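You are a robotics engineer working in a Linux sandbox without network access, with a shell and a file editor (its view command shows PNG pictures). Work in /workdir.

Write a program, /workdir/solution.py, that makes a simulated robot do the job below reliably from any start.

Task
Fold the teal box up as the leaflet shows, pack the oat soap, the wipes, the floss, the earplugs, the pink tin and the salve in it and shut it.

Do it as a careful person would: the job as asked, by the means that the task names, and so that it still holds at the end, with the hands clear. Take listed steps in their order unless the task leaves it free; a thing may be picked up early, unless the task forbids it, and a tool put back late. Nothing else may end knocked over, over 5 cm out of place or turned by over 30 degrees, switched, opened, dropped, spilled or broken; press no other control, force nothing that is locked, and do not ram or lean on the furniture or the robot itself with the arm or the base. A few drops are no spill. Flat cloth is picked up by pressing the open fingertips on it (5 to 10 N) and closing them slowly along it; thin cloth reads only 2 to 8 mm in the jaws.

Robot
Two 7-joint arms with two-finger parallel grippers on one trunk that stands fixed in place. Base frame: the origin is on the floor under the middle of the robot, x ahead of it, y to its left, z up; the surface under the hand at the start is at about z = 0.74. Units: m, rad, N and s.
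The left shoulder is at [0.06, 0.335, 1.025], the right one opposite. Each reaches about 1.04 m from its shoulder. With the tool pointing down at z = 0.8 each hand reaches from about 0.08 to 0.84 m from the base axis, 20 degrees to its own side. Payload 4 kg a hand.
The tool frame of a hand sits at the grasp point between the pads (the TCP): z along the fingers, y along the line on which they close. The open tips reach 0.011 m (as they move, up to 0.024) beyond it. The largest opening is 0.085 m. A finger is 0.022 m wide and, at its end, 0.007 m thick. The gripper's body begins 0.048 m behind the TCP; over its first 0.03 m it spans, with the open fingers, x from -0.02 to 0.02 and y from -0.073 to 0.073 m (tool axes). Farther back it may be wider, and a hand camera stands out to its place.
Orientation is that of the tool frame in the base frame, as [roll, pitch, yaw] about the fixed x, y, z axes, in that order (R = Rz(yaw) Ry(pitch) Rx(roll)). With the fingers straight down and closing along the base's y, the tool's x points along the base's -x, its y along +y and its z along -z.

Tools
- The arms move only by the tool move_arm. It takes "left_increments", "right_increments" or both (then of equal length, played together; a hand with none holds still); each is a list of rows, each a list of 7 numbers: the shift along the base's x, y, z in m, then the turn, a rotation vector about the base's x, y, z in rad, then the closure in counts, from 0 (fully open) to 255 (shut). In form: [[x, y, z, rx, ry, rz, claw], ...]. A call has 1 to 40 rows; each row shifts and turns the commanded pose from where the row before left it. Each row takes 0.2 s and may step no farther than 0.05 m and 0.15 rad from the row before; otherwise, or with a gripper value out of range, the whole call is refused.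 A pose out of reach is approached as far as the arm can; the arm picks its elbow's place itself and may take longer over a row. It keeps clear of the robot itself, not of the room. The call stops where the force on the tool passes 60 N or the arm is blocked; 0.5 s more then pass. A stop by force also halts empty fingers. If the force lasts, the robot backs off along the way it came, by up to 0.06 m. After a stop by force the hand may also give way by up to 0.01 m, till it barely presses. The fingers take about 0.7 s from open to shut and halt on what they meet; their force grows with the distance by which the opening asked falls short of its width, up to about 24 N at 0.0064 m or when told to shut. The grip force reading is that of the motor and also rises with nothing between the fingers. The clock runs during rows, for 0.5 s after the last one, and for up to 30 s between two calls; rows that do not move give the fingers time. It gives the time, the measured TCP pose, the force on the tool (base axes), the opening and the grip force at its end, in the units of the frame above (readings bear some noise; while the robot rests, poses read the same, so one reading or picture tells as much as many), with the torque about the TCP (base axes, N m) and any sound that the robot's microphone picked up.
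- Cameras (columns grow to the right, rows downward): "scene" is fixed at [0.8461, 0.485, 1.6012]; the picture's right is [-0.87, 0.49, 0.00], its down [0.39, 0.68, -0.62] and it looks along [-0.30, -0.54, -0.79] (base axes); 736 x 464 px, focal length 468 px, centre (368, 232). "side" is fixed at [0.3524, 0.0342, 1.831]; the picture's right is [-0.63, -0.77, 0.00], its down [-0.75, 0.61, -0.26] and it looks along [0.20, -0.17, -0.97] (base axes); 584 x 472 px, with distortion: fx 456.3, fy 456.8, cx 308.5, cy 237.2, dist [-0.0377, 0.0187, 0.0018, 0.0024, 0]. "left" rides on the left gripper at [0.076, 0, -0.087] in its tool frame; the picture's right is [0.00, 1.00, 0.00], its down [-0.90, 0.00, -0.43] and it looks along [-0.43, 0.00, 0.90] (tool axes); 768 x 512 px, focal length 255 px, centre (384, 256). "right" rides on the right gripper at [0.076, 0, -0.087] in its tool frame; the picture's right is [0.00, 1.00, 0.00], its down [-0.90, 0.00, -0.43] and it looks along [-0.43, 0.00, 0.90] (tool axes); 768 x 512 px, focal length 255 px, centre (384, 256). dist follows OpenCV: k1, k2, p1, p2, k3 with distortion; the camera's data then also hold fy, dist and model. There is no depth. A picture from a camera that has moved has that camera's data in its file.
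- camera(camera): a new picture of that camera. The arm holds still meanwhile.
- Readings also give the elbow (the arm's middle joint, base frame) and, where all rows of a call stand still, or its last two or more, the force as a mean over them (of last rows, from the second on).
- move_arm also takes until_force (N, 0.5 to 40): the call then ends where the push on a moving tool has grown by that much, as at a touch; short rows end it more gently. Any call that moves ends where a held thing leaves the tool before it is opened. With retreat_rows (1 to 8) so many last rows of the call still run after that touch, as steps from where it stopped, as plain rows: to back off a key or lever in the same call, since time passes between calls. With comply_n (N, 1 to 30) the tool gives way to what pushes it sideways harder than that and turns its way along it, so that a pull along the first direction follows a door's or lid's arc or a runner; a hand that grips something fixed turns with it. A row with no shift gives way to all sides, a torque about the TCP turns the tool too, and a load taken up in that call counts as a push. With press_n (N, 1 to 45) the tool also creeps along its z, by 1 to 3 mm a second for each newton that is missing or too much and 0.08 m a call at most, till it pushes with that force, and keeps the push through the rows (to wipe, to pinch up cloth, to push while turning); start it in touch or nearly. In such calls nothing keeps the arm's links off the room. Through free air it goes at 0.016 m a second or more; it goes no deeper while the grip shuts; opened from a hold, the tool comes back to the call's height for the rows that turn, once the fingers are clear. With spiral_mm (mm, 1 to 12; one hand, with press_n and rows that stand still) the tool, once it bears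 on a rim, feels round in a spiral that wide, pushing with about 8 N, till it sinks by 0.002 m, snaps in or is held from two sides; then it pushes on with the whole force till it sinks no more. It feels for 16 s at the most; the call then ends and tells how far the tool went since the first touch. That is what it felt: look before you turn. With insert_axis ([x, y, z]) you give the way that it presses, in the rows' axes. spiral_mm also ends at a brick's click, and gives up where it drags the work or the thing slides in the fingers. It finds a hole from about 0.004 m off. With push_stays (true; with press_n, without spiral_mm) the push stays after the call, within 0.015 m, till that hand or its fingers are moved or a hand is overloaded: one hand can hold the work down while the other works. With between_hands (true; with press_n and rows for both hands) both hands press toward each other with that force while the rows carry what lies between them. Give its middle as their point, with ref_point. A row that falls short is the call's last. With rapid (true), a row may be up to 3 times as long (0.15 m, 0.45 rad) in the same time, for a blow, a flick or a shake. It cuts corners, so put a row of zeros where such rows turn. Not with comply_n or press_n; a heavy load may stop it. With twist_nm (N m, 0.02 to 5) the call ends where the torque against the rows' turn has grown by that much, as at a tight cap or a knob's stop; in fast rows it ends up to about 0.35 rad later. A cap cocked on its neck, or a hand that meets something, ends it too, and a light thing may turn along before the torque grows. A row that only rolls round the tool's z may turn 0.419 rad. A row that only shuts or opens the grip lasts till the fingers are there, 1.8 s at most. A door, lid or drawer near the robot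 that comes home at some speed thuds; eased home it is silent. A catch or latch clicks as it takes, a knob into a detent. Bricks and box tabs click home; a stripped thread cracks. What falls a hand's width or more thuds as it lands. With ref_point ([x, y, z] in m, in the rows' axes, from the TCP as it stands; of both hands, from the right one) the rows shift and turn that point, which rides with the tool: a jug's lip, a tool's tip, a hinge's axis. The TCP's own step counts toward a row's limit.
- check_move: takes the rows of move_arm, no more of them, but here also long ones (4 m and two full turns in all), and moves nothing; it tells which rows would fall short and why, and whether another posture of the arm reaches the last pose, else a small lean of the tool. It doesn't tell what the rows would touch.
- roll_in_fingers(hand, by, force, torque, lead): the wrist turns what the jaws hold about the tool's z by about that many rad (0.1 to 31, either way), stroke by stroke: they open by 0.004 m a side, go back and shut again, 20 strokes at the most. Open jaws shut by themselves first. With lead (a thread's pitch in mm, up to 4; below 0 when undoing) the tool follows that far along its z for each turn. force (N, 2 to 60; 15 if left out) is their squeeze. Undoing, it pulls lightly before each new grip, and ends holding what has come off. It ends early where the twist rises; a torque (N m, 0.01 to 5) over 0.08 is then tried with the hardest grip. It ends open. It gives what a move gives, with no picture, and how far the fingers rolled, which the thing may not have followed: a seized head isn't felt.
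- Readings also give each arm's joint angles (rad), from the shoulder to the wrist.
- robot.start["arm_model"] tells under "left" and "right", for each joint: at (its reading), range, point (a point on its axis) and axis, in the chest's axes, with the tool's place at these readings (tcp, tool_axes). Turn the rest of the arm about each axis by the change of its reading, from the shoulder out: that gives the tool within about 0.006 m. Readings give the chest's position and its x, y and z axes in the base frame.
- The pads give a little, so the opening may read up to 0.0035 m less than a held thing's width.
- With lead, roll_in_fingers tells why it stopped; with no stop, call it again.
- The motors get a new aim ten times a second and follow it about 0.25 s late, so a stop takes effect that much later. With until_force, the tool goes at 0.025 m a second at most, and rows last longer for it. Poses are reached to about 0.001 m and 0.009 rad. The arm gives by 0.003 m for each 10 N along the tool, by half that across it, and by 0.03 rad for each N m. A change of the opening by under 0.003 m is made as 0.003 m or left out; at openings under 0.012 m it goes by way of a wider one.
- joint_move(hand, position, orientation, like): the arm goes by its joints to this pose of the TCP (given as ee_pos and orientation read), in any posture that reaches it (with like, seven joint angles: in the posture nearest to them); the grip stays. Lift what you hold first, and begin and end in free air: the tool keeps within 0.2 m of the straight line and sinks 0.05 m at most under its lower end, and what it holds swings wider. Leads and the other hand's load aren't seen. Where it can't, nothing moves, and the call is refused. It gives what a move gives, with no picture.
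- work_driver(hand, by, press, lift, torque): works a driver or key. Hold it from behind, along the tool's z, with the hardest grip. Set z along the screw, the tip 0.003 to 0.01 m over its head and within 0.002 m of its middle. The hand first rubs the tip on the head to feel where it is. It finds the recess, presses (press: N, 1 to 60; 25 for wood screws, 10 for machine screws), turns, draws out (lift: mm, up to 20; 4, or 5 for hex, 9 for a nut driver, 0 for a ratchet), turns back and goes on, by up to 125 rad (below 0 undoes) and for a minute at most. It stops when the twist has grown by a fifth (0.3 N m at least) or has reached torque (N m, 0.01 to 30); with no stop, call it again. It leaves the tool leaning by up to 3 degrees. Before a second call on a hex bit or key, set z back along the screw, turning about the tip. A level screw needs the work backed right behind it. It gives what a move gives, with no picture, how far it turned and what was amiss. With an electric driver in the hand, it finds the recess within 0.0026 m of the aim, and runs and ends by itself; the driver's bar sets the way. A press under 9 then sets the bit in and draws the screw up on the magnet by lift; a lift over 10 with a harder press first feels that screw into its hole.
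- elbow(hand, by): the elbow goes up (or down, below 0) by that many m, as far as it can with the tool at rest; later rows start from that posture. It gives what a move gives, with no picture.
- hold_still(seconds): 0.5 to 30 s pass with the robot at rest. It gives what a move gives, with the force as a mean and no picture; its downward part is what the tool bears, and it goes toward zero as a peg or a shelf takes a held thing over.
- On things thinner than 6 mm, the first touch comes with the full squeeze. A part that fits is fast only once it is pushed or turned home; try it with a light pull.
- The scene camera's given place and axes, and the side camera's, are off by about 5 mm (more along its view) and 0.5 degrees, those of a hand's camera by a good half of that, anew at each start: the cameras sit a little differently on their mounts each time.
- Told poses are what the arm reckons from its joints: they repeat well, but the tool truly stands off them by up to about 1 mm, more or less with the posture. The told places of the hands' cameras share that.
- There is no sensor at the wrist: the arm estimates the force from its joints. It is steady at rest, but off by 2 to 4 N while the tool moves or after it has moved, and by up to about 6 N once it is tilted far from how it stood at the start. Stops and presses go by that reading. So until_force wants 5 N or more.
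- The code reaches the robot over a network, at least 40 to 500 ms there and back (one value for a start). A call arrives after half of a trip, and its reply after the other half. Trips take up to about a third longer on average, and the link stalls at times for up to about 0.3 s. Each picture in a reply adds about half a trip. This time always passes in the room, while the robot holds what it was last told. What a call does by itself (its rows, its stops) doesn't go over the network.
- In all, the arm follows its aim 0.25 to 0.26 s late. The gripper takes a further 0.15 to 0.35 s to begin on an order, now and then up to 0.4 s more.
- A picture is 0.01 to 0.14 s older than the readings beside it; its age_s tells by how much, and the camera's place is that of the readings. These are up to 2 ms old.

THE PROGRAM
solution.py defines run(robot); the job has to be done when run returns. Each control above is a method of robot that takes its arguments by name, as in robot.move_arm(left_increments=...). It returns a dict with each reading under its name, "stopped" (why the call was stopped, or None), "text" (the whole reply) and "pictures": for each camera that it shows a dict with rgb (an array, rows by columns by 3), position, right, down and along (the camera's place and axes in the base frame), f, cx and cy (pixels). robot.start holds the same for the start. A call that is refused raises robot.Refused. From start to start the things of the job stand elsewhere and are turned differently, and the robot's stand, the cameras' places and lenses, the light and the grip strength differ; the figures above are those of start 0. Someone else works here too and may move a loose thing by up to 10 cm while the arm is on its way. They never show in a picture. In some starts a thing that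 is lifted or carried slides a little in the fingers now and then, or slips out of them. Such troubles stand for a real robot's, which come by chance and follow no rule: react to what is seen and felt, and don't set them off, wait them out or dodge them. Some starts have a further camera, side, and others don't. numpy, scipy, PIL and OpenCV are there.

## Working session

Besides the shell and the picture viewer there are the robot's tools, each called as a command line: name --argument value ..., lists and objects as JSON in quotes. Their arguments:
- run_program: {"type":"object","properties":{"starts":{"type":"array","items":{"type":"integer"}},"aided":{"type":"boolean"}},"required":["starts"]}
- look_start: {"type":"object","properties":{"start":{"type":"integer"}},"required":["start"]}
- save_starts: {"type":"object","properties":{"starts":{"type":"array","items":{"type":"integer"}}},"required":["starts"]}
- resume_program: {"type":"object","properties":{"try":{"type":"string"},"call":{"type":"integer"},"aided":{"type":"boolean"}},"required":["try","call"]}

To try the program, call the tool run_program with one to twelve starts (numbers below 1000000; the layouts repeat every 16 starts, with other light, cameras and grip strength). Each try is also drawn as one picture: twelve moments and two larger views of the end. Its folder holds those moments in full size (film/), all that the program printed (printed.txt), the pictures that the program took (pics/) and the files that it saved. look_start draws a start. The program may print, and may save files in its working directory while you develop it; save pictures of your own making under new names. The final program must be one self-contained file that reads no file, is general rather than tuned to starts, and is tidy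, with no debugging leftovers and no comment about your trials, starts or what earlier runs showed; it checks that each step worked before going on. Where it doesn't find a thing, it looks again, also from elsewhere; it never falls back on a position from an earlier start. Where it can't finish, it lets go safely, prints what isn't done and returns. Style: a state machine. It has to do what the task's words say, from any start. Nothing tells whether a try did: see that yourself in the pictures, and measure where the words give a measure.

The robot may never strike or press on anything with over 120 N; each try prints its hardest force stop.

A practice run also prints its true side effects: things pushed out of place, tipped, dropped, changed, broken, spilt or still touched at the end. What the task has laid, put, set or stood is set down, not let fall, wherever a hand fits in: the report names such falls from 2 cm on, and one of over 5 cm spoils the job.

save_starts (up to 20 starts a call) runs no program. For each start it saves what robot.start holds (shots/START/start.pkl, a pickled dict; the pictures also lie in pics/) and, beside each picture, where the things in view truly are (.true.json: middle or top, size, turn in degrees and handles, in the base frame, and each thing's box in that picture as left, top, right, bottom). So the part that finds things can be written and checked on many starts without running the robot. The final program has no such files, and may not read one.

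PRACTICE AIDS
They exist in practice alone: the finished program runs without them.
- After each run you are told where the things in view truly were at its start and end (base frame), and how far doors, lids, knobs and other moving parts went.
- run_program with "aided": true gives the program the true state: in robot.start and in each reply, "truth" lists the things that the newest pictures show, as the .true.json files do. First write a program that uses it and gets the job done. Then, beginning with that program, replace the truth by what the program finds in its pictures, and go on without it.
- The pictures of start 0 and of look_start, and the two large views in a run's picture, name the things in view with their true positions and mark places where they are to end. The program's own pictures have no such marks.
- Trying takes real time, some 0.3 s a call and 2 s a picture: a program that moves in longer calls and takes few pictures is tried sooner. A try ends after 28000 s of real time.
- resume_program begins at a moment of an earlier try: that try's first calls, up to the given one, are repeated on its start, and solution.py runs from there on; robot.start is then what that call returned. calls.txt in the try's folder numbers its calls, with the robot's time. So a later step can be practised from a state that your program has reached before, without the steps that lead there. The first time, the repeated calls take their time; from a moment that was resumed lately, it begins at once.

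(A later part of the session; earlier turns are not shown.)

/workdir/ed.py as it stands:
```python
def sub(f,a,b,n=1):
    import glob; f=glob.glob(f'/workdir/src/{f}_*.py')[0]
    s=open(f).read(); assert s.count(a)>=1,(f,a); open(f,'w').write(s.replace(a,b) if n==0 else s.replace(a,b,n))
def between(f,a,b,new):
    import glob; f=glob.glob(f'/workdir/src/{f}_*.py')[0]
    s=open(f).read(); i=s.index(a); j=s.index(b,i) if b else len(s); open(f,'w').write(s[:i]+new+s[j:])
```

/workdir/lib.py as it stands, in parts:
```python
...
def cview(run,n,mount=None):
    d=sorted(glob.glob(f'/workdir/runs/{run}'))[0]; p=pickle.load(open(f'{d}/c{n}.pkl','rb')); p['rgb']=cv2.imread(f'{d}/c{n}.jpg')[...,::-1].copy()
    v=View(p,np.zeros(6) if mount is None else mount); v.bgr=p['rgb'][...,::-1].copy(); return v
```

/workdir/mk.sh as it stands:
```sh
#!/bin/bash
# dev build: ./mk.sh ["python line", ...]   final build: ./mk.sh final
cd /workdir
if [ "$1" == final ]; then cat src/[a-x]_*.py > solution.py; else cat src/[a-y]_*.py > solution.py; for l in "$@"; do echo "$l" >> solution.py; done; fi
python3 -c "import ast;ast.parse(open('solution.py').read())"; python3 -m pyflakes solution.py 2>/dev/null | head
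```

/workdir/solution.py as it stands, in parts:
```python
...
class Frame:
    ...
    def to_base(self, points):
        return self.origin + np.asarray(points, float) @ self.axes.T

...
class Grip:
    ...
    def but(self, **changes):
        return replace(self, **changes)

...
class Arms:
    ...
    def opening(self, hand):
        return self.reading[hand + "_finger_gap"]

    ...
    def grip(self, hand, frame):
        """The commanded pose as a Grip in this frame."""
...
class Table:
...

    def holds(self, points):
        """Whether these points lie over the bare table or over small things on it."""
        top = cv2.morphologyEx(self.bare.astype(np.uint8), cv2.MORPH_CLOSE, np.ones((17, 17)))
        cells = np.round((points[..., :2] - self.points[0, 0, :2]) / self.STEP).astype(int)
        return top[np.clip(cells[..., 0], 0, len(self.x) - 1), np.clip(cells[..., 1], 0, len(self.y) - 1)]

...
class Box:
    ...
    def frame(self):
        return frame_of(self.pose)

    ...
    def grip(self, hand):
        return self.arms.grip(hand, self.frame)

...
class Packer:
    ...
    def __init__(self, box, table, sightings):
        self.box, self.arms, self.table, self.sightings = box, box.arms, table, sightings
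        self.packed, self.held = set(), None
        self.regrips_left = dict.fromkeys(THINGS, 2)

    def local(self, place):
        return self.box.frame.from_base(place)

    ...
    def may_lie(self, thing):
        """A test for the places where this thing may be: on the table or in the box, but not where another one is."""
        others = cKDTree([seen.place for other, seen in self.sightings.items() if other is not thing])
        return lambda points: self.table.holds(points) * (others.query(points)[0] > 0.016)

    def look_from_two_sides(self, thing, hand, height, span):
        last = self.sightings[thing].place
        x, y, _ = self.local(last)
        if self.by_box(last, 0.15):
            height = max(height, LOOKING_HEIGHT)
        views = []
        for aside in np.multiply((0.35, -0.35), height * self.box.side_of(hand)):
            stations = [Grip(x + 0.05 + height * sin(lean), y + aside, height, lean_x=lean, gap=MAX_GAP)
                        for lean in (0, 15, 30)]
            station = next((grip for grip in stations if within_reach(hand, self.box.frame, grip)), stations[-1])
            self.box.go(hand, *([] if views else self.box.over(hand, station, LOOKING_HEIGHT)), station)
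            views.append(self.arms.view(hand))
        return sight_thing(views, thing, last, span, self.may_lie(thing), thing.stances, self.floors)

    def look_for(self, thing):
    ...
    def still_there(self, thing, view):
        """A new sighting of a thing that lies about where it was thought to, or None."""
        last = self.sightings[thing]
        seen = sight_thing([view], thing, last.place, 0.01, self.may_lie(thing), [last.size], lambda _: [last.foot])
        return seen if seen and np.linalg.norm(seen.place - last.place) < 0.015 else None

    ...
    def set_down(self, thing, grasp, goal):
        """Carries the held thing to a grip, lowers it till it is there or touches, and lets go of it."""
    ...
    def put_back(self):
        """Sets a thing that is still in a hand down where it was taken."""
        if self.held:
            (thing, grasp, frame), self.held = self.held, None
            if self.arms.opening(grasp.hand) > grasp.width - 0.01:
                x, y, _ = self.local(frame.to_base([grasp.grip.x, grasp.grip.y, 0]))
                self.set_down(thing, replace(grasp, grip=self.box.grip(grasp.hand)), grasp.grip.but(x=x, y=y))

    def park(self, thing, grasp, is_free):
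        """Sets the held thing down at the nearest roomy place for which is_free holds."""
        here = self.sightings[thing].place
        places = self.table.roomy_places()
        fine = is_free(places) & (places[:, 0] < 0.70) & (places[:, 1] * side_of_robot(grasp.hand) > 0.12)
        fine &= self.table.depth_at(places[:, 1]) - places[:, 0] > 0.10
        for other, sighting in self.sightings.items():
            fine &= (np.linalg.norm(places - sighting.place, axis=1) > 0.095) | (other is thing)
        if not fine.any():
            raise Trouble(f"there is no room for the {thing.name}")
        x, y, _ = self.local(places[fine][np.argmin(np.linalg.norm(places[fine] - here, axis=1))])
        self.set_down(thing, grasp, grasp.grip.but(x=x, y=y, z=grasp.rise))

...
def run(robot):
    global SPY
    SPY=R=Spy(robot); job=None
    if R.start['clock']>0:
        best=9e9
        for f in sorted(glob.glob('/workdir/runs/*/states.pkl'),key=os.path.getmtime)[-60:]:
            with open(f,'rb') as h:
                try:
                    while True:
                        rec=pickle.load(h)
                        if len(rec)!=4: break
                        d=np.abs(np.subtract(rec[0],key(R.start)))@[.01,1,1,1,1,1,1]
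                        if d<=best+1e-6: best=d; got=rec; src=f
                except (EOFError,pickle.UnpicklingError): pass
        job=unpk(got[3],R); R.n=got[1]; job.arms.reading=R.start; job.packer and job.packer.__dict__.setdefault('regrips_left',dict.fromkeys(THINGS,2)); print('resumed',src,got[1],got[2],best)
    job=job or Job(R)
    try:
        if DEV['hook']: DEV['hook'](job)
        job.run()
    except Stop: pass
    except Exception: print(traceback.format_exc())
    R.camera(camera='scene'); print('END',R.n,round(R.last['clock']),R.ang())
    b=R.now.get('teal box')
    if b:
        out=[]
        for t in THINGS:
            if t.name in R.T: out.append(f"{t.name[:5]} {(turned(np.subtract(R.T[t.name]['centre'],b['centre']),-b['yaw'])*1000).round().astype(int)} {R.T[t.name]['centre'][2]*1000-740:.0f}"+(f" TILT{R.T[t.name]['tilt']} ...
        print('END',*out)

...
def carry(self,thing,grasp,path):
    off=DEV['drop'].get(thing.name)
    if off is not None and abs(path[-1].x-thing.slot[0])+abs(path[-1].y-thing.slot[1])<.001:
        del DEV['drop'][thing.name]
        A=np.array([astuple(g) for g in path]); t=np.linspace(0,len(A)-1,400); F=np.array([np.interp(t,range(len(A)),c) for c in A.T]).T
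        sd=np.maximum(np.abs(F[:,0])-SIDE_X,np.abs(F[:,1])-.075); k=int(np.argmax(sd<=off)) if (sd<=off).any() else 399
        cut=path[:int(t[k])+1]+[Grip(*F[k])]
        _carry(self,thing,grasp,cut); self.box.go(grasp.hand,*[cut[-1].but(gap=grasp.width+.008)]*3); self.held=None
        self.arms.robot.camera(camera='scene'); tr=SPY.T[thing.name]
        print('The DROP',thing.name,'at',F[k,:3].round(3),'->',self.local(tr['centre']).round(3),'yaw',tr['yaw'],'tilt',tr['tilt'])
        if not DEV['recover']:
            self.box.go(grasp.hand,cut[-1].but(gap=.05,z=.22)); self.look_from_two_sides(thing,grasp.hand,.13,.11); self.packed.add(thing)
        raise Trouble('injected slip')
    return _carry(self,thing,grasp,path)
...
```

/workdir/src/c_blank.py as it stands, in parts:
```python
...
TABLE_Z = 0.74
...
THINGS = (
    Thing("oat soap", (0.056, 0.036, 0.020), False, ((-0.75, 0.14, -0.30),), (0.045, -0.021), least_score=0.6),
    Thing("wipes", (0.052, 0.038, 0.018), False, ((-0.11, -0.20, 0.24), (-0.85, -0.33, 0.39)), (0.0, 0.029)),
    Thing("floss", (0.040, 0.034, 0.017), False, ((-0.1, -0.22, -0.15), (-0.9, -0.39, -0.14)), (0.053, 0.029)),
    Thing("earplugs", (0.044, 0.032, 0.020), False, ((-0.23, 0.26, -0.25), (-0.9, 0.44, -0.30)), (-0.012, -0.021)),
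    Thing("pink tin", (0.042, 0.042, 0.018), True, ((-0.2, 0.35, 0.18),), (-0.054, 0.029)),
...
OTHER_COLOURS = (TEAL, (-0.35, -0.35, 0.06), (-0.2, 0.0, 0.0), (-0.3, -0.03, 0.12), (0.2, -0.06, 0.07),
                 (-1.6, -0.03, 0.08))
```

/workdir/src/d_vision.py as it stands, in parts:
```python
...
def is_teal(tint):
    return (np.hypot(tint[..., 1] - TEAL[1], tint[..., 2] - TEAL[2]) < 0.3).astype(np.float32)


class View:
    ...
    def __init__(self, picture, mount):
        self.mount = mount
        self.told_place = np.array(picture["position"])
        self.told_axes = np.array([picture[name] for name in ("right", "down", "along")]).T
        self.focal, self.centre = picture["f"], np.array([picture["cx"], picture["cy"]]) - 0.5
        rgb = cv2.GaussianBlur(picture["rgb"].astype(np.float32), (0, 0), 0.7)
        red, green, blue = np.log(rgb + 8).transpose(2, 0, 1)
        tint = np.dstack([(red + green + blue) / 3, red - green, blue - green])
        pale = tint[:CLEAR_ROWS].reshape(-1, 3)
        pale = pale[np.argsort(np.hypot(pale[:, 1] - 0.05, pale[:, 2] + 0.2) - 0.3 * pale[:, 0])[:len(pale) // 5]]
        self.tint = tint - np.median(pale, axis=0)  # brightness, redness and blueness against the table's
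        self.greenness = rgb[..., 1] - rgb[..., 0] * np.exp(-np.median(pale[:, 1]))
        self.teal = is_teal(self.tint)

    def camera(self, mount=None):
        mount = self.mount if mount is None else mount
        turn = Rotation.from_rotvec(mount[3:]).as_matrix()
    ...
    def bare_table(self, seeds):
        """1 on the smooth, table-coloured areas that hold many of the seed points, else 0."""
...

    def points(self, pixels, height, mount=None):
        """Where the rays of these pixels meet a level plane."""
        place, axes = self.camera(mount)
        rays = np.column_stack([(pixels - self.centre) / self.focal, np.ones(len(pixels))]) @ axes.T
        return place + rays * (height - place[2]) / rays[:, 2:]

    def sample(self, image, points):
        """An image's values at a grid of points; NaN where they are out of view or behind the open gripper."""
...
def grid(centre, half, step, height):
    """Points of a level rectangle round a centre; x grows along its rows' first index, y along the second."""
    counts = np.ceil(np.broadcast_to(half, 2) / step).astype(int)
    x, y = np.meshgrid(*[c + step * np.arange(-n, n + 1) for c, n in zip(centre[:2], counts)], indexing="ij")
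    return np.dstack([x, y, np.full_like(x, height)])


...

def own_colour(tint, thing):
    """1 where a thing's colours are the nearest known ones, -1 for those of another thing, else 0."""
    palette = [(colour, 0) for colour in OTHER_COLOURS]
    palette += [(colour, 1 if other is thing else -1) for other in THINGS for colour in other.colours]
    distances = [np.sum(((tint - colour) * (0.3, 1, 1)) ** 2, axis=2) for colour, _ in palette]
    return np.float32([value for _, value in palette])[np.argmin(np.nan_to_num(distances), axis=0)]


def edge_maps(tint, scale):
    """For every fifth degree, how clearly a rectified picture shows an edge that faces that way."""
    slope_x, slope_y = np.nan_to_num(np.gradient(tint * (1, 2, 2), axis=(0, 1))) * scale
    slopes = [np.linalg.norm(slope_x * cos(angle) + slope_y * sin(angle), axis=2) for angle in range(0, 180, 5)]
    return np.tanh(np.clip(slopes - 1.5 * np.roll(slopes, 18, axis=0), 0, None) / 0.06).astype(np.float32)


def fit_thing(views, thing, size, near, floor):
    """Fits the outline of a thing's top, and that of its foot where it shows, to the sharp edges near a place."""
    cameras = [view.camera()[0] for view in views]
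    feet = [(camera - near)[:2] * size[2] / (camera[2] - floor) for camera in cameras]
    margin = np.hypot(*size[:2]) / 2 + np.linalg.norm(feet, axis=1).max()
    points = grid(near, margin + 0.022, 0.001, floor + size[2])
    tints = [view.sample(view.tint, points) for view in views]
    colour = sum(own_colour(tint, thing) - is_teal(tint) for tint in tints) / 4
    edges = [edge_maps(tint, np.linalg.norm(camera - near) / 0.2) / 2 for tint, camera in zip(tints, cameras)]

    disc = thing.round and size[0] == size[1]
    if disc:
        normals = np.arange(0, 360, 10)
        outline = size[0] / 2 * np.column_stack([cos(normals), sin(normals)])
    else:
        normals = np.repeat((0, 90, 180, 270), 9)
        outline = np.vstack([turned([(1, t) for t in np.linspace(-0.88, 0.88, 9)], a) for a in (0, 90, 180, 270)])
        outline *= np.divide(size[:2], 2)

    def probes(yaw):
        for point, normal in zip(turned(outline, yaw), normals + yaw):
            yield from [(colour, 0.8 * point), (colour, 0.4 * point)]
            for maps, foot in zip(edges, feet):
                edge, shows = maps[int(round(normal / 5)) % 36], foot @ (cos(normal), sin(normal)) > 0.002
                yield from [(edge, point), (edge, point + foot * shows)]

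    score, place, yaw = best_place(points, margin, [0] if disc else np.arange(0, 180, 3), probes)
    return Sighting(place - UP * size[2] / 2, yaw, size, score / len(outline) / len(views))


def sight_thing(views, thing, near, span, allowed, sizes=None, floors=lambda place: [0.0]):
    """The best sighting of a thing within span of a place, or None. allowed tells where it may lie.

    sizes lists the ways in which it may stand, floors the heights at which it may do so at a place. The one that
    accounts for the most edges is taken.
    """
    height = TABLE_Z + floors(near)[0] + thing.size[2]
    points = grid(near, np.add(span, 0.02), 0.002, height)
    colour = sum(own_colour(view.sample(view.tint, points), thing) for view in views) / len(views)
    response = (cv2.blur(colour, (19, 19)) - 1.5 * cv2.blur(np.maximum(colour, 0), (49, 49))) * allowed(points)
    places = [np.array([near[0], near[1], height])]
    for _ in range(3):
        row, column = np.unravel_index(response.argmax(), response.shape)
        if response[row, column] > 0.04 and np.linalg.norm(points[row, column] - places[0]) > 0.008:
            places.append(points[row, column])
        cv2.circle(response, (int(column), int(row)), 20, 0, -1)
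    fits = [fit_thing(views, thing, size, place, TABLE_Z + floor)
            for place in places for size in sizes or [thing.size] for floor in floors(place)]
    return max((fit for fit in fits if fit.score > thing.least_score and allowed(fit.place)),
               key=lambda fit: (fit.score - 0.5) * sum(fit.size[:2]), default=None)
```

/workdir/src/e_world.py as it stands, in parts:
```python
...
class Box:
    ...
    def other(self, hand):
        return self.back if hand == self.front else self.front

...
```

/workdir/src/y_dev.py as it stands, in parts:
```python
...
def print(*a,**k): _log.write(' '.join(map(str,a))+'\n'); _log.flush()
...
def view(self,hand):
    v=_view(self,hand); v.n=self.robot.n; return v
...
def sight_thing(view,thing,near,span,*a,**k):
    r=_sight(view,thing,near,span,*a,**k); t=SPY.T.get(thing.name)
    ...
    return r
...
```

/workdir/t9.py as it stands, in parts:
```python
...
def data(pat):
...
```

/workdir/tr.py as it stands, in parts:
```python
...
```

```bash
cd /workdir && cat lib.py && cat x_tumble.py && python3 t9.py
```

```text
import glob,json,cv2,numpy as np
exec(''.join(open(f).read() for f in sorted(glob.glob('/workdir/src/[a-e]_*.py'))))
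from tr import truth
np.set_printoptions(precision=4,suppress=True,linewidth=200)
def pic(f):
    c=json.load(open(f[:-4]+'.json')); c['rgb']=cv2.imread(f)[...,::-1].copy(); return c
def views(run,mounts):
    out=[]
    for f in sorted(glob.glob(run+'/pics/*t.png'),key=lambda f:int(f.split('/')[-1].split('_')[0])):
        h=f.split('_')[-1][:-4]; p=pic(f); v=View(p,mounts[h]); v.hand=h; v.file=f; v.bgr=p['rgb'][...,::-1].copy(); out.append(v)
    return out
def true_pose(T):
    """box pose from all listed pivots (flat blank)"""
    b=T['teal box']; L={'front wall':(0,-.1032),'wall top':(0,-.1330),'inner wall':(0,-.1630),'back wall':(0,.1031),'lid':(0,.2011),'lid flap':(0,.2949),'right side':(.118,0),'left side':(-.118,0)}
    P=[(0,0)];Q=[b['centre'][:2]]
    for n,p in L.items():
        if 'teal box '+n in T: P.append(p);Q.append(T['teal box '+n]['centre'][:2])
    P=np.array(P);Q=np.array(Q)
    return least_squares(lambda v:(v[:2]+turned(P,v[2])-Q).ravel(),[*b['centre'][:2],b['yaw']%360]).x
import pickle
def cview(run,n,mount=None):
    d=sorted(glob.glob(f'/workdir/runs/{run}'))[0]; p=pickle.load(open(f'{d}/c{n}.pkl','rb')); p['rgb']=cv2.imread(f'{d}/c{n}.jpg')[...,::-1].copy()
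    v=View(p,np.zeros(6) if mount is None else mount); v.bgr=p['rgb'][...,::-1].copy(); return v
_lts=Packer.look_from_two_sides
def lts(self,thing,hand,height,span):
    r=_lts(self,thing,hand,height,span); t=SPY.T[thing.name]
    print('DATA',json.dumps(dict(thing=thing.name,ns=[SPY.n-2,SPY.n],mount=self.arms.mounts[hand].tolist(),last=self.sightings[thing].place.tolist(),centre=list(t['centre']),yaw=t['yaw'],tilt=t['tilt'],found=bool(r)))); return r
import json
Packer.look_from_two_sides=lts
def hook(job):
    job.get_ready(); job.survey(); P=job.packer; rng=np.random.default_rng(int(SPY.start['left_ee_pos'][0]*1e5))
    for thing in THINGS[::-1]:
        for k in range(4 if thing.round else 2):
            try:
                hand=P.look_for(thing); g=P.pick(thing,hand)
                x,y,_=P.local([.55,(.36+.04*rng.standard_normal())*side_of_robot(hand),0]) if k==0 else P.local(P.sightings[thing].place)
                ps=P.table.roomy_places(); ok=(np.abs(ps[:,1])>.25)&(ps[:,1]*side_of_robot(hand)>0)&(ps[:,0]>P.table.near+.13)&(ps[:,0]<.66)
                for o,s in P.sightings.items(): ok&=(np.linalg.norm(ps-s.place,axis=1)>.11)|(o is thing)
                ps=ps[ok]; x,y,_=P.local(ps[np.argmin(np.linalg.norm(ps-[.56,.4*side_of_robot(hand),.74],axis=1))])
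                top=Grip(x,y,.07,180,lean_y=P.box.side_of(hand)*rng.uniform(50,70))
                P.carry(thing,g,[g.grip.but(z=.08),top.but(lean_y=0),top]); P.box.go(hand,*[top.but(gap=.07)]*4,top.but(z=.15,gap=.085,lean_y=0)); P.held=None
            except Trouble as t:
                print('Failed to x:',t); job.let_go()
                if isinstance(t,Missing): break
        else:
            try: P.look_for(thing)
            except Trouble as t: print('Failed to x:',t)
        P.sightings[thing]=replace(P.sightings[thing],place=np.array(SPY.T[thing.name]['centre']))
    raise Stop
DEV['hook']=hook
('055_start104', 'salve') [23, 25] [ 0.551 -0.416  0.749] [0.671, -0.218, 0.749] 180
('055_start104', 'pink tin') [69, 71] [ 0.549 -0.418  0.749] [0.594, -0.336, 0.749] 180
('055_start32', 'salve') [23, 25] [ 0.556 -0.419  0.749] [0.578, -0.218, 0.752] 180
('055_start32', 'pink tin') [92, 94] [ 0.556 -0.419  0.749] [0.537, -0.485, 0.749] 180
('055_start33', 'oat soap') [292, 294] [0.497 0.364 0.758] [0.326, 0.403, 0.75] 0
```

View /workdir/v/a.png

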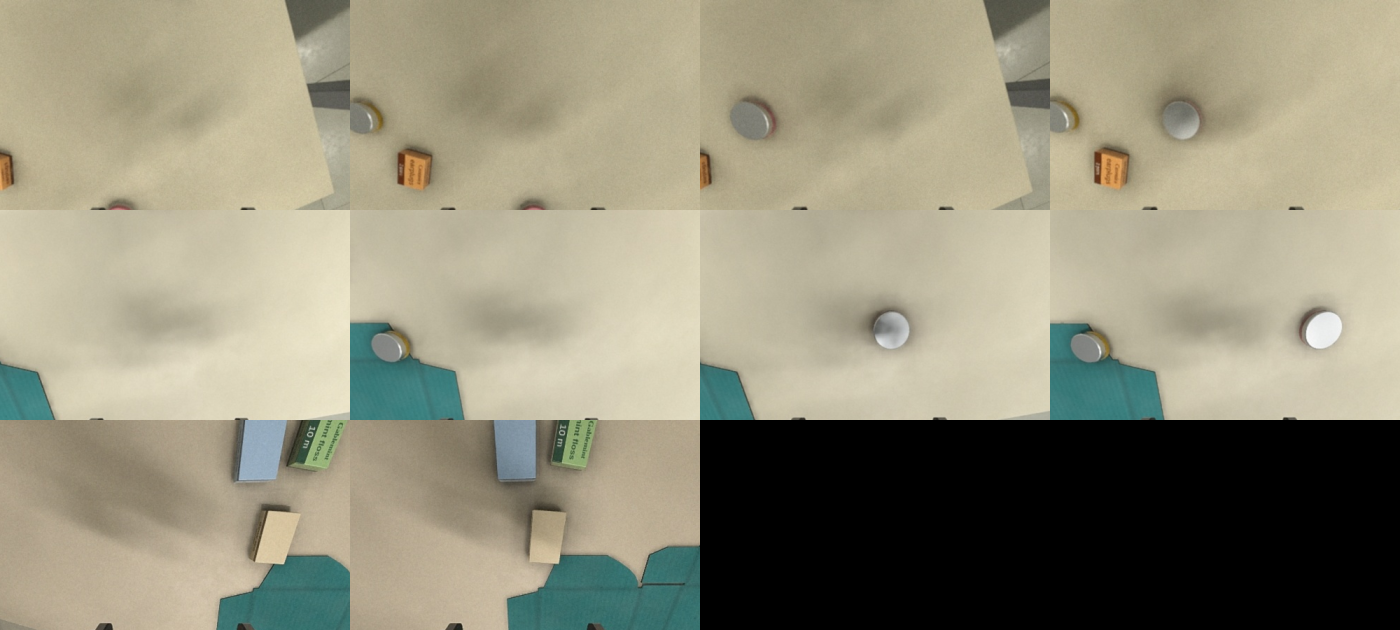

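```bash
cd /workdir && cat > t10.py <<'E'
from t9 import *
seen=set()
for d in data('055*'):
    if not d['found']:
        for n in d['ns']:
            try: v=cview(d['run'],n,np.array(d['mount']))
            except Exception as e: continue
            c=np.array(d['centre']); p=grid(c,0.008,0.002,c[2]+0.009); t=v.sample(v.tint,p).reshape(-1,3)
            if np.isfinite(t).all(): print(d['run'],d['thing'].name,n,t.mean(0).round(2),t.std(0).round(2))
E
python3 t10.py; cat src/b_motion.py
```

```text
055_start104 salve 23 [-0.31 -0.05  0.09] [0.01 0.01 0.01]
055_start104 salve 25 [-0.33 -0.05  0.1 ] [0.01 0.01 0.01]
055_start104 salve 28 [-0.31 -0.05  0.09] [0.02 0.01 0.01]
055_start104 salve 30 [-0.3  -0.05  0.1 ] [0.01 0.01 0.01]
055_start104 salve 48 [-0.31 -0.05  0.09] [0.01 0.01 0.01]
055_start104 salve 50 [-0.33 -0.04  0.1 ] [0.01 0.01 0.01]
055_start104 pink tin 69 [-0.31 -0.05  0.1 ] [0.01 0.   0.01]
055_start104 pink tin 71 [-0.25 -0.05  0.11] [0.12 0.01 0.01]
055_start104 pink tin 74 [-0.27 -0.05  0.11] [0.02 0.   0.01]
055_start104 pink tin 76 [ 0.18 -0.05  0.13] [0.05 0.   0.01]
055_start104 pink tin 85 [-0.27 -0.05  0.11] [0.14 0.   0.01]
055_start104 pink tin 87 [ 0.33 -0.06  0.18] [0.01 0.   0.01]
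055_start32 salve 23 [-0.43 -0.04  0.1 ] [0.01 0.01 0.01]
055_start32 salve 25 [-0.44 -0.04  0.1 ] [0.01 0.   0.01]
055_start32 salve 28 [-0.4  -0.04  0.11] [0.01 0.01 0.01]
055_start32 salve 30 [-0.16 -0.04  0.12] [0.04 0.01 0.01]
055_start32 salve 48 [-0.43 -0.04  0.1 ] [0.01 0.01 0.01]
055_start32 salve 50 [-0.43 -0.04  0.11] [0.01 0.   0.  ]
055_start32 pink tin 92 [-0.25 -0.04  0.12] [0.13 0.   0.01]
055_start32 pink tin 94 [ 0.13 -0.04  0.12] [0. 0. 0.]
055_start32 pink tin 97 [ 0.18 -0.04  0.13] [0.03 0.   0.01]
055_start32 pink tin 99 [ 0.13 -0.04  0.13] [0.01 0.   0.01]
055_start32 pink tin 117 [-0.21 -0.04  0.12] [0.16 0.   0.01]
055_start32 pink tin 119 [ 0.14 -0.04  0.12] [0.01 0.   0.  ]
055_start33 oat soap 292 [-0.    0.    0.01] [0.01 0.01 0.01]
055_start33 oat soap 297 [0.02 0.   0.01] [0.01 0.01 0.01]
055_start33 oat soap 299 [-0.03  0.    0.01] [0.01 0.01 0.  ]

# ---------------------------------------------------------------- motion

MAX_ROWS, MAX_GAP = 40, 0.085
FINGER_HALF_WIDTH, FINGER_THICKNESS = 0.011, 0.004
SHOULDERS = {"left": (0.06, 0.335, 1.025), "right": (0.06, -0.335, 1.025)}
WRIST_OFFSET, WRIST_REACH = 0.3095, 0.725
ELBOW_UP = {"left": [-0.05, 0.4, -0.3, 1.4, 0.1, 1.3, -0.3], "right": [0.05, 0.4, 0.3, 1.4, -0.1, 1.3, 0.3]}


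@dataclass(frozen=True)
class Frame:
    """A frame on the table top. Its y lies to the left of its x (mirror 1) or to the right (mirror -1)."""
    origin: np.ndarray
    yaw: float
    mirror: int

    @property
    def axes(self):
        c, s = cos(self.yaw), sin(self.yaw)
        return np.array([[c, -s * self.mirror, 0], [s, c * self.mirror, 0], [0, 0, 1]])

    def to_base(self, points):
        return self.origin + np.asarray(points, float) @ self.axes.T

    def from_base(self, points):
        return (np.asarray(points, float) - self.origin) @ self.axes


@dataclass(frozen=True)
class Grip:
    """A hand's pose in a Frame whose x points to the robot.

    x, y: the middle between the fingertips; z: the height of their lowest corner.
    spin: the hand's turn in degrees; its camera is on the robot's side at 0 and on the other hand's at 90.
    lean_x, lean_y: how far the top of the hand leans toward x and y, in degrees.
    push_x, push_y, push_z: the force that the fingers are to exert there.
    """
    x: float
    y: float
    z: float
    spin: float = 180.0
    lean_x: float = 0.0
    lean_y: float = 0.0
    gap: float = 0.0
    push_x: float = 0.0
    push_y: float = 0.0
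    push_z: float = 0.0

    @property
    def push(self):
        return np.array([self.push_x, self.push_y, self.push_z])

    def pushing(self, x=0.0, y=0.0, z=0.0):
        return replace(self, push_x=x, push_y=y, push_z=z)

    def but(self, **changes):
        return replace(self, **changes)

    def moved(self, x=0.0, y=0.0, z=0.0):
        return replace(self, x=self.x + x, y=self.y + y, z=self.z + z)


def tip_reach(gap):
    """How far the fingertips reach beyond the tool's centre at this opening."""
    link = 0.0571
    return 0.011 + link * (np.sqrt(1 - (gap / 2 / link - 0.103) ** 2) - 0.7673)


def tool_pose(hand, frame, grip):
    """The tool's place and rotation matrix for a Grip."""
    turn = grip.spin if hand == "left" else -grip.spin
    flat = Rotation.from_euler("z", frame.yaw + turn, degrees=True) * Rotation.from_euler("x", np.pi)
    lean = frame.axes @ np.radians([grip.lean_x, grip.lean_y, 0])
    axes = (Rotation.from_rotvec(np.cross(UP, lean)) * flat).as_matrix()
    corner = abs(axes[2, 0]) * FINGER_HALF_WIDTH + abs(axes[2, 1]) * (grip.gap / 2 + FINGER_THICKNESS)
    tips = frame.to_base([grip.x, grip.y, grip.z + corner])
    return tips - axes[:, 2] * tip_reach(grip.gap), axes


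def within_reach(hand, frame, grip):
    place, axes = tool_pose(hand, frame, grip)
    return np.linalg.norm(place - WRIST_OFFSET * axes[:, 2] - SHOULDERS[hand]) < WRIST_REACH


@dataclass(frozen=True)
class Aim:
    """What a hand is told: a pose, an opening, a push, and how far past the pose it has to aim for that push."""
    place: np.ndarray
    axes: np.ndarray
    gap: float
    push: np.ndarray
    sag: np.ndarray


class Arms:
    """Keeps the commanded pose of both hands and turns paths of Grips into rows."""

    def __init__(self, robot):
        self.robot = robot
        self.reading = robot.start
        self.aim = {hand: self.at_rest(hand, min(self.opening(hand), MAX_GAP)) for hand in HANDS}
        self.model = robot.start["arm_model"]
        self.mounts = {hand: np.zeros(6) for hand in HANDS}
        self.clicks = 0

    def pose(self, hand):
        turn = Rotation.from_euler("xyz", self.reading[hand + "_orientation"])
        return np.array(self.reading[hand + "_ee_pos"]), turn.as_matrix()

    def opening(self, hand):
        return self.reading[hand + "_finger_gap"]

    def force(self, hand):
        return np.array(self.reading[hand + "_wrist_force"])

    def lag(self, hand):
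        """How far the tool stands off the place where it is meant to be."""
        return self.pose(hand)[0] - self.aim[hand].place

    def at_rest(self, hand, gap):
        """The aim that keeps a hand where it stands."""
        return Aim(*self.pose(hand), gap, np.zeros(3), np.zeros(3))

    def compliance(self, hand):
        """The matrix by which the tool gives way to a force, in the arm's present posture."""
        model = self.model[hand]
        turn, shift, joints = np.eye(3), np.zeros(3), []
        for axis, point, angle in zip(model["axis"], model["point"],
                                      np.subtract(self.reading[hand + "_joint angles"], model["at"])):
            axis, point = turn @ unit(axis), turn @ point + shift
            joints.append((axis, point))
            step = Rotation.from_rotvec(axis * angle).as_matrix()
            turn, shift = step @ turn, step @ (shift - point) + point
        levers = np.array([np.cross(axis, turn @ model["tcp"] + shift - point) for axis, point in joints])
        along = self.pose(hand)[1][:, 2]
        return 1e-3 * levers.T @ levers + 2e-4 * np.eye(3) + 0.8e-4 * np.outer(along, along)

    def grip(self, hand, frame):
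        """The commanded pose as a Grip in this frame."""
        aim = self.aim[hand]
        tilt = np.cross(UP, -aim.axes[:, 2])
        tilt *= np.arccos(np.clip(-aim.axes[2, 2], -1, 1)) / max(np.linalg.norm(tilt), 1e-9)
        camera = Rotation.from_rotvec(-tilt).apply(aim.axes[:, 0])
        turn = np.degrees(np.arctan2(camera[1], camera[0])) - frame.yaw
        spin = ((turn if hand == "left" else -turn) + 30) % 360 - 30
        lean = np.degrees(np.cross(tilt, UP) @ frame.axes)
        grip = Grip(0, 0, 0, spin, lean[0], lean[1], aim.gap, *aim.push @ frame.axes)
        return grip.moved(*(aim.place - tool_pose(hand, frame, grip)[0]) @ frame.axes)

    def rows_along(self, frame, paths, step):
        """The hands' aims along paths ({hand: [Grip, ...]}) that they follow together, at most step metres apart."""
        here = {hand: self.grip(hand, frame) for hand in paths}
        give = {hand: self.compliance(hand) for hand in paths}
        rows = []
        for index in range(max(map(len, paths.values()))):
            there = {hand: path[min(index, len(path) - 1)] for hand, path in paths.items()}
            ends = {hand: np.array([astuple(here[hand]), astuple(there[hand])]) for hand in paths}
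            count = 1
            for first, last in ends.values():
                change = np.abs(last - first)
                angle = change[3] + np.hypot(change[4], change[5])
                count = max(count, np.linalg.norm(change[:3]) / step + np.linalg.norm(change[7:]) / 15, angle / 7.5)
            for share in np.linspace(0, 1, int(np.ceil(count)) + 1)[1:]:
                rows.append({})
                for hand, (first, last) in ends.items():
                    grip = Grip(*(first + share * (last - first)))
                    push = frame.axes @ grip.push
                    rows[-1][hand] = Aim(*tool_pose(hand, frame, grip), grip.gap, push, give[hand] @ push)
            here = there
        return rows

    def send(self, rows, options):
        """One call of move_arm. True if it ran through and the hands reached every row."""
        increments = {hand + "_increments": [] for hand in rows[0]}
        for row in rows:
            for hand, aim in row.items():
                last, self.aim[hand] = self.aim[hand], aim
                shift = aim.place + aim.sag - last.place - last.sag
                turn = Rotation.from_matrix(aim.axes @ last.axes.T).as_rotvec()
                closure = np.clip(255 * (1 - aim.gap / MAX_GAP), 0, 255)
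                increments[hand + "_increments"].append([float(value) for value in (*shift, *turn, closure)])
        self.reading = self.robot.move_arm(**increments, **options)
        self.clicks += self.reading["text"].count("click")
        fell_short = bool(self.reading["stopped"]) or "out of reach" in self.reading["text"]
        if fell_short:
            for hand in HANDS if self.reading["stopped"] else rows[0]:
                self.aim[hand] = self.at_rest(hand, self.aim[hand].gap)
        return not fell_short

    def move(self, frame, paths, step=0.04, carrying=False, **options):
        """Plays paths. True if the hands arrived.

        Jaws that come off the card count as having lost a held thing: unless they carry one, they go on.
        """
        rows, before = self.rows_along(frame, paths, step), dict(self.aim)
        arrived, goes_on = True, 0 if carrying else 2
        while rows:
            arrived, stopped = self.send(rows[:MAX_ROWS], options), self.reading["stopped"]
            emptied = re.search(r"row (\d+).*held thing left", stopped or "")
            if emptied and goes_on:
                rows, goes_on = [before | row for row in rows[max(int(emptied[1]) - 2, 0):]], goes_on - 1
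            else:
                rows = [] if stopped else rows[MAX_ROWS:]
        return arrived

    def go(self, frame, paths, **options):
        """Like move, but the hands have to arrive. On the way they may fall short at the edge of their reach."""
        if self.move(frame, paths, **options):
            return
        ends = {hand: path[-1:] for hand, path in paths.items()}
        if self.reading["stopped"] or not self.move(frame, ends, **options):
            raise Trouble("a hand did not get where it was sent: " + (self.reading["stopped"] or "out of reach"))

    def unwind(self, hand, frame, grip):
        """Goes to a grip by the joints, into a posture in which the wrist can turn far both ways."""
        place, axes = tool_pose(hand, frame, grip)
        self.reading = self.robot.joint_move(hand=hand, position=place.tolist(), like=ELBOW_UP[hand],
                                             orientation=Rotation.from_matrix(axes).as_euler("xyz").tolist())
        self.aim[hand] = self.at_rest(hand, self.aim[hand].gap)

    def view(self, hand):
        """A picture from a hand. It rests in free air then, so most of its lag is an error of the aim."""
        self.aim[hand] = replace(self.aim[hand], place=self.aim[hand].place + 0.6 * self.lag(hand))
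        return View(self.robot.camera(camera=hand)["pictures"][hand], self.mounts[hand])
```

```bash
cd /workdir && cat ed.py && cp -r src src_055 && python3 - <<'E'
from ed import *
sub('d','''        self.teal = is_teal(self.tint)

''','''        self.teal = is_teal(self.tint)
        self.strange = np.zeros_like(self.teal)

''')
sub('d','''    def points(self, pixels, height, mount=None):''','''    def mark_strange(self, seeds):
        """Lets all that is neither table nor card pass for a side of a thing that lacks the thing's colours."""
        self.strange = (1 - self.bare_table(seeds)) * (1 - self.teal)

    def points(self, pixels, height, mount=None):''')
between('d','def own_colour(','def edge_maps(','''def own_colour(view, points, thing):
    """1 where a thing's colours are the nearest known ones, -1 for those of another thing, else 0."""
    tint = np.nan_to_num(view.sample(view.tint, points), nan=1e3)
    palette = [(colour, 0) for colour in OTHER_COLOURS]
    palette += [(colour, 1 if other is thing else -1) for other in THINGS for colour in other.colours]
    distances = [np.sum(((tint - colour) * (0.3, 1, 1)) ** 2, axis=2) for colour, _ in palette]
    values = np.float32([value for _, value in palette])[np.argmin(distances, axis=0)]
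    return np.nan_to_num(np.where(values == 0, view.sample(view.strange, points), values))


''')
E
sed -n '/^def own_colour/,/^def edge_maps/p' src/d_vision.py
```

```text
def sub(f,a,b,n=1):
    import glob; f=glob.glob(f'/workdir/src/{f}_*.py')[0]
    s=open(f).read(); assert s.count(a)>=1,(f,a); open(f,'w').write(s.replace(a,b) if n==0 else s.replace(a,b,n))
def between(f,a,b,new):
    import glob; f=glob.glob(f'/workdir/src/{f}_*.py')[0]
    s=open(f).read(); i=s.index(a); j=s.index(b,i) if b else len(s); open(f,'w').write(s[:i]+new+s[j:])
def own_colour(view, points, thing):
    """1 where a thing's colours are the nearest known ones, -1 for those of another thing, else 0."""
    tint = np.nan_to_num(view.sample(view.tint, points), nan=1e3)
    palette = [(colour, 0) for colour in OTHER_COLOURS]
    palette += [(colour, 1 if other is thing else -1) for other in THINGS for colour in other.colours]
    distances = [np.sum(((tint - colour) * (0.3, 1, 1)) ** 2, axis=2) for colour, _ in palette]
    values = np.float32([value for _, value in palette])[np.argmin(distances, axis=0)]
    return np.nan_to_num(np.where(values == 0, view.sample(view.strange, points), values))


def edge_maps(tint, scale):
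```

```bash
cd /workdir && python3 - <<'E'
from ed import *
between('d','def own_colour(','def edge_maps(','''def own_colour(view, points, thing):
    """1 where a thing's colours are the nearest known ones, -1 for those of another thing, else 0."""
    tint = view.sample(view.tint, points)
    palette = [(colour, 0) for colour in OTHER_COLOURS]
    palette += [(colour, 1 if other is thing else -1) for other in THINGS for colour in other.colours]
    distances = [np.sum(((tint - colour) * (0.3, 1, 1)) ** 2, axis=2) for colour, _ in palette]
    values = np.float32([value for _, value in palette])[np.argmin(np.nan_to_num(distances), axis=0)]
    return np.where(values == 0, np.nan_to_num(view.sample(view.strange, points)), values)


''')
sub('d','''    colour = sum(own_colour(tint, thing) - is_teal(tint) for tint in tints) / 4
''','''    colour = sum(own_colour(view, points, thing) - is_teal(tint) for view, tint in zip(views, tints)) / 4
''')
sub('d','own_colour(view.sample(view.tint, points), thing) for view','own_colour(view, points, thing) for view')
E
cat > t10.py <<'E'
from t9 import *
import sys
seeds=grid((.58,0),(.2,.55),.01,TABLE_Z).reshape(-1,3)
ok=lambda p:(np.abs(p[...,0]-.55)<.25)&(np.abs(p[...,1])<.55)
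_fit=fit_thing
LOG=[]
def fit_thing2(*a):
    r=_fit(*a); LOG.append(r); return r
sight_thing.__globals__['fit_thing']=fit_thing2
for d in data('055*'):
    if not d['found'] or len(sys.argv)>1:
        try: vs=[cview(d['run'],n,np.array(d['mount'])) for n in d['ns']]
        except Exception as e: continue
        h=vs[0].told_place[2]-TABLE_Z; span=.25 if h>.3 else .11
        for v in vs: v.mark_strange(seeds)
        LOG.clear()
        s=sight_thing(vs,d['thing'],np.array(d['last']),span,ok,d['thing'].stances)
        c=np.array(d['centre'])
        others=[round(f.score,2) for f in LOG if np.linalg.norm(f.place-c)>.03]
        print(d['run'],d['thing'].name,d['ns'],f'h{h:.2f} d{np.linalg.norm((c-d["last"])[:2]):.2f}',s and (f'{s.score:.2f}',s.size,((s.place-c)*1000).round()),'wrong',max(others,default=None))
E
python3 t10.py
```

```text
055_start104 salve [23, 25] h0.23 d0.23 None wrong 0.5
055_start104 salve [28, 30] h0.35 d0.23 ('1.22', (0.034, 0.034, 0.018), array([ 2., -0.,  0.])) wrong 0.69
055_start104 salve [48, 50] h0.23 d0.23 None wrong 0.51
055_start104 pink tin [69, 71] h0.23 d0.09 ('1.22', (0.042, 0.042, 0.018), array([ 3., -3.,  0.])) wrong 0.17
055_start104 pink tin [74, 76] h0.35 d0.09 ('1.32', (0.042, 0.042, 0.018), array([ 3., -2.,  0.])) wrong 0.93
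055_start104 pink tin [85, 87] h0.23 d0.00 ('1.28', (0.042, 0.042, 0.018), array([ 3., -2.,  0.])) wrong 0.83
055_start32 salve [23, 25] h0.23 d0.20 None wrong 0.29
055_start32 salve [28, 30] h0.35 d0.20 ('1.45', (0.034, 0.034, 0.018), array([ 2.,  3., -3.])) wrong 0.47
055_start32 salve [48, 50] h0.23 d0.20 None wrong 0.3
055_start32 pink tin [92, 94] h0.23 d0.07 ('1.25', (0.042, 0.042, 0.018), array([3., 1., 0.])) wrong 0.32
055_start32 pink tin [97, 99] h0.35 d0.07 ('1.41', (0.042, 0.042, 0.018), array([2., 1., 0.])) wrong 1.16
055_start32 pink tin [117, 119] h0.23 d0.07 ('1.26', (0.042, 0.042, 0.018), array([3., 1., 0.])) wrong 0.3
055_start33 oat soap [292, 294] h0.23 d0.18 ('1.33', (0.056, 0.036, 0.02), array([ 197., -103.,    0.])) wrong 1.33
055_start33 oat soap [297, 299] h0.35 d0.18 ('1.41', (0.056, 0.036, 0.02), array([ 196., -104.,    0.])) wrong 1.41
055_start33 oat soap [308, 310] h0.23 d0.25 ('1.27', (0.056, 0.036, 0.02), array([ 196., -102.,    0.])) wrong 1.27
```

```bash
cd /workdir && python3 - <<'E'
from ed import *
sub('g','''        self.packed, self.held = set(), None
''','''        self.packed, self.dropped, self.held = set(), set(), None
''')
sub('g','''    def look_from_two_sides(self''','''    def sight(self, views, thing, span, sizes, floors):
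        """A sighting of a thing near its last place, or None. One that was dropped may show its plain underside."""
        query = (views, thing, self.sightings[thing].place, span, self.may_lie(thing), sizes, floors)
        seen = sight_thing(*query)
        if seen or thing not in self.dropped:
            return seen
        for view in views:
            view.mark_strange(self.table.points[self.table.bare])
        seen = sight_thing(*query)
        return seen if seen and seen.score > 1.05 and self.table.holds(seen.place, speck=3) else None

    def look_from_two_sides(self''')
sub('g','''        return sight_thing(views, thing, last, span, self.may_lie(thing), thing.stances, self.floors)
''','''        return self.sight(views, thing, span, thing.stances, self.floors)
''')
sub('g','''        seen = sight_thing([view], thing, last.place, 0.01, self.may_lie(thing), [last.size], lambda _: [last.foot])
''','''        seen = self.sight([view], thing, 0.01, [last.size], lambda _: [last.foot])
''')
between('g','''        if self.held:
            (thing, grasp, frame)''','    def park(','''        if not self.held:
            return
        (thing, grasp, frame), self.held = self.held, None
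        if self.arms.opening(grasp.hand) < grasp.width - 0.01:
            self.dropped.add(thing)
            return
        x, y, _ = self.local(frame.to_base([grasp.grip.x, grasp.grip.y, 0]))
        self.set_down(thing, replace(grasp, grip=self.box.grip(grasp.hand)), grasp.grip.but(x=x, y=y))

''')
sub('e','''    def holds(self, points):
        """Whether these points lie over the bare table or over small things on it."""
        top = cv2.morphologyEx(self.bare.astype(np.uint8), cv2.MORPH_CLOSE, np.ones((17, 17)))
''','''    def holds(self, points, speck=17):
        """Whether these points lie over the bare table or over things on it that are under speck cells wide."""
        top = cv2.morphologyEx(self.bare.astype(np.uint8), cv2.MORPH_CLOSE, np.ones((speck, speck)))
''')
sub('y',"job.packer and job.packer.__dict__.setdefault('regrips_left',dict.fromkeys(THINGS,2));","job.packer and (job.packer.__dict__.setdefault('regrips_left',dict.fromkeys(THINGS,2)),job.packer.__dict__.setdefault('dropped',set()));")
sub('y',"*3); self.held=None","*3); self.held=None; self.dropped.add(thing)")
E
sed -i 's/P.held=None$/P.held=None; P.dropped.add(thing)/' x_tumble.py; grep -n dropped x_tumble.py; awk 'length>120' src/[a-h]*.py; python3 lint.py | head; ./mk.sh "$(cat x_tumble.py)"; sed -i 's/for k in range(4 if thing.round else 2)/for k in range(4 if thing.round else 0)/' solution.py; tail -25 solution.py | head -12
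```

```text
18:                P.carry(thing,g,[g.grip.but(z=.08),top.but(lean_y=0),top]); P.box.go(hand,*[top.but(gap=.07)]*4,top.but(z=.15,gap=.085,lean_y=0)); P.held=None; P.dropped.add(thing)
unused globals ['run', 'warnings']
undefined SPY top
unused local here rows_along
unused local index rows_along
unused local before move
unused local yaw lambda
undefined self top
unused local tint own_colour
unused local thing own_colour
unused local slope_x edge_maps
    r=_lts(self,thing,hand,height,span); t=SPY.T[thing.name]
    print('DATA',json.dumps(dict(thing=thing.name,ns=[SPY.n-2,SPY.n],mount=self.arms.mounts[hand].tolist(),last=self.sightings[thing].place.tolist(),centre=list(t['centre']),yaw=t['yaw'],tilt=t['tilt'],found=bool(r)))); return r
import json
Packer.look_from_two_sides=lts
def hook(job):
    job.get_ready(); job.survey(); P=job.packer; rng=np.random.default_rng(int(SPY.start['left_ee_pos'][0]*1e5))
    for thing in THINGS[::-1]:
        for k in range(4 if thing.round else 0):
            try:
                hand=P.look_for(thing); g=P.pick(thing,hand)
                x,y,_=P.local([.55,(.36+.04*rng.standard_normal())*side_of_robot(hand),0]) if k==0 else P.local(P.sightings[thing].place)
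                ps=P.table.roomy_places(); ok=(np.abs(ps[:,1])>.25)&(ps[:,1]*side_of_robot(hand)>0)&(ps[:,0]>P.table.near+.13)&(ps[:,0]<.66)
```

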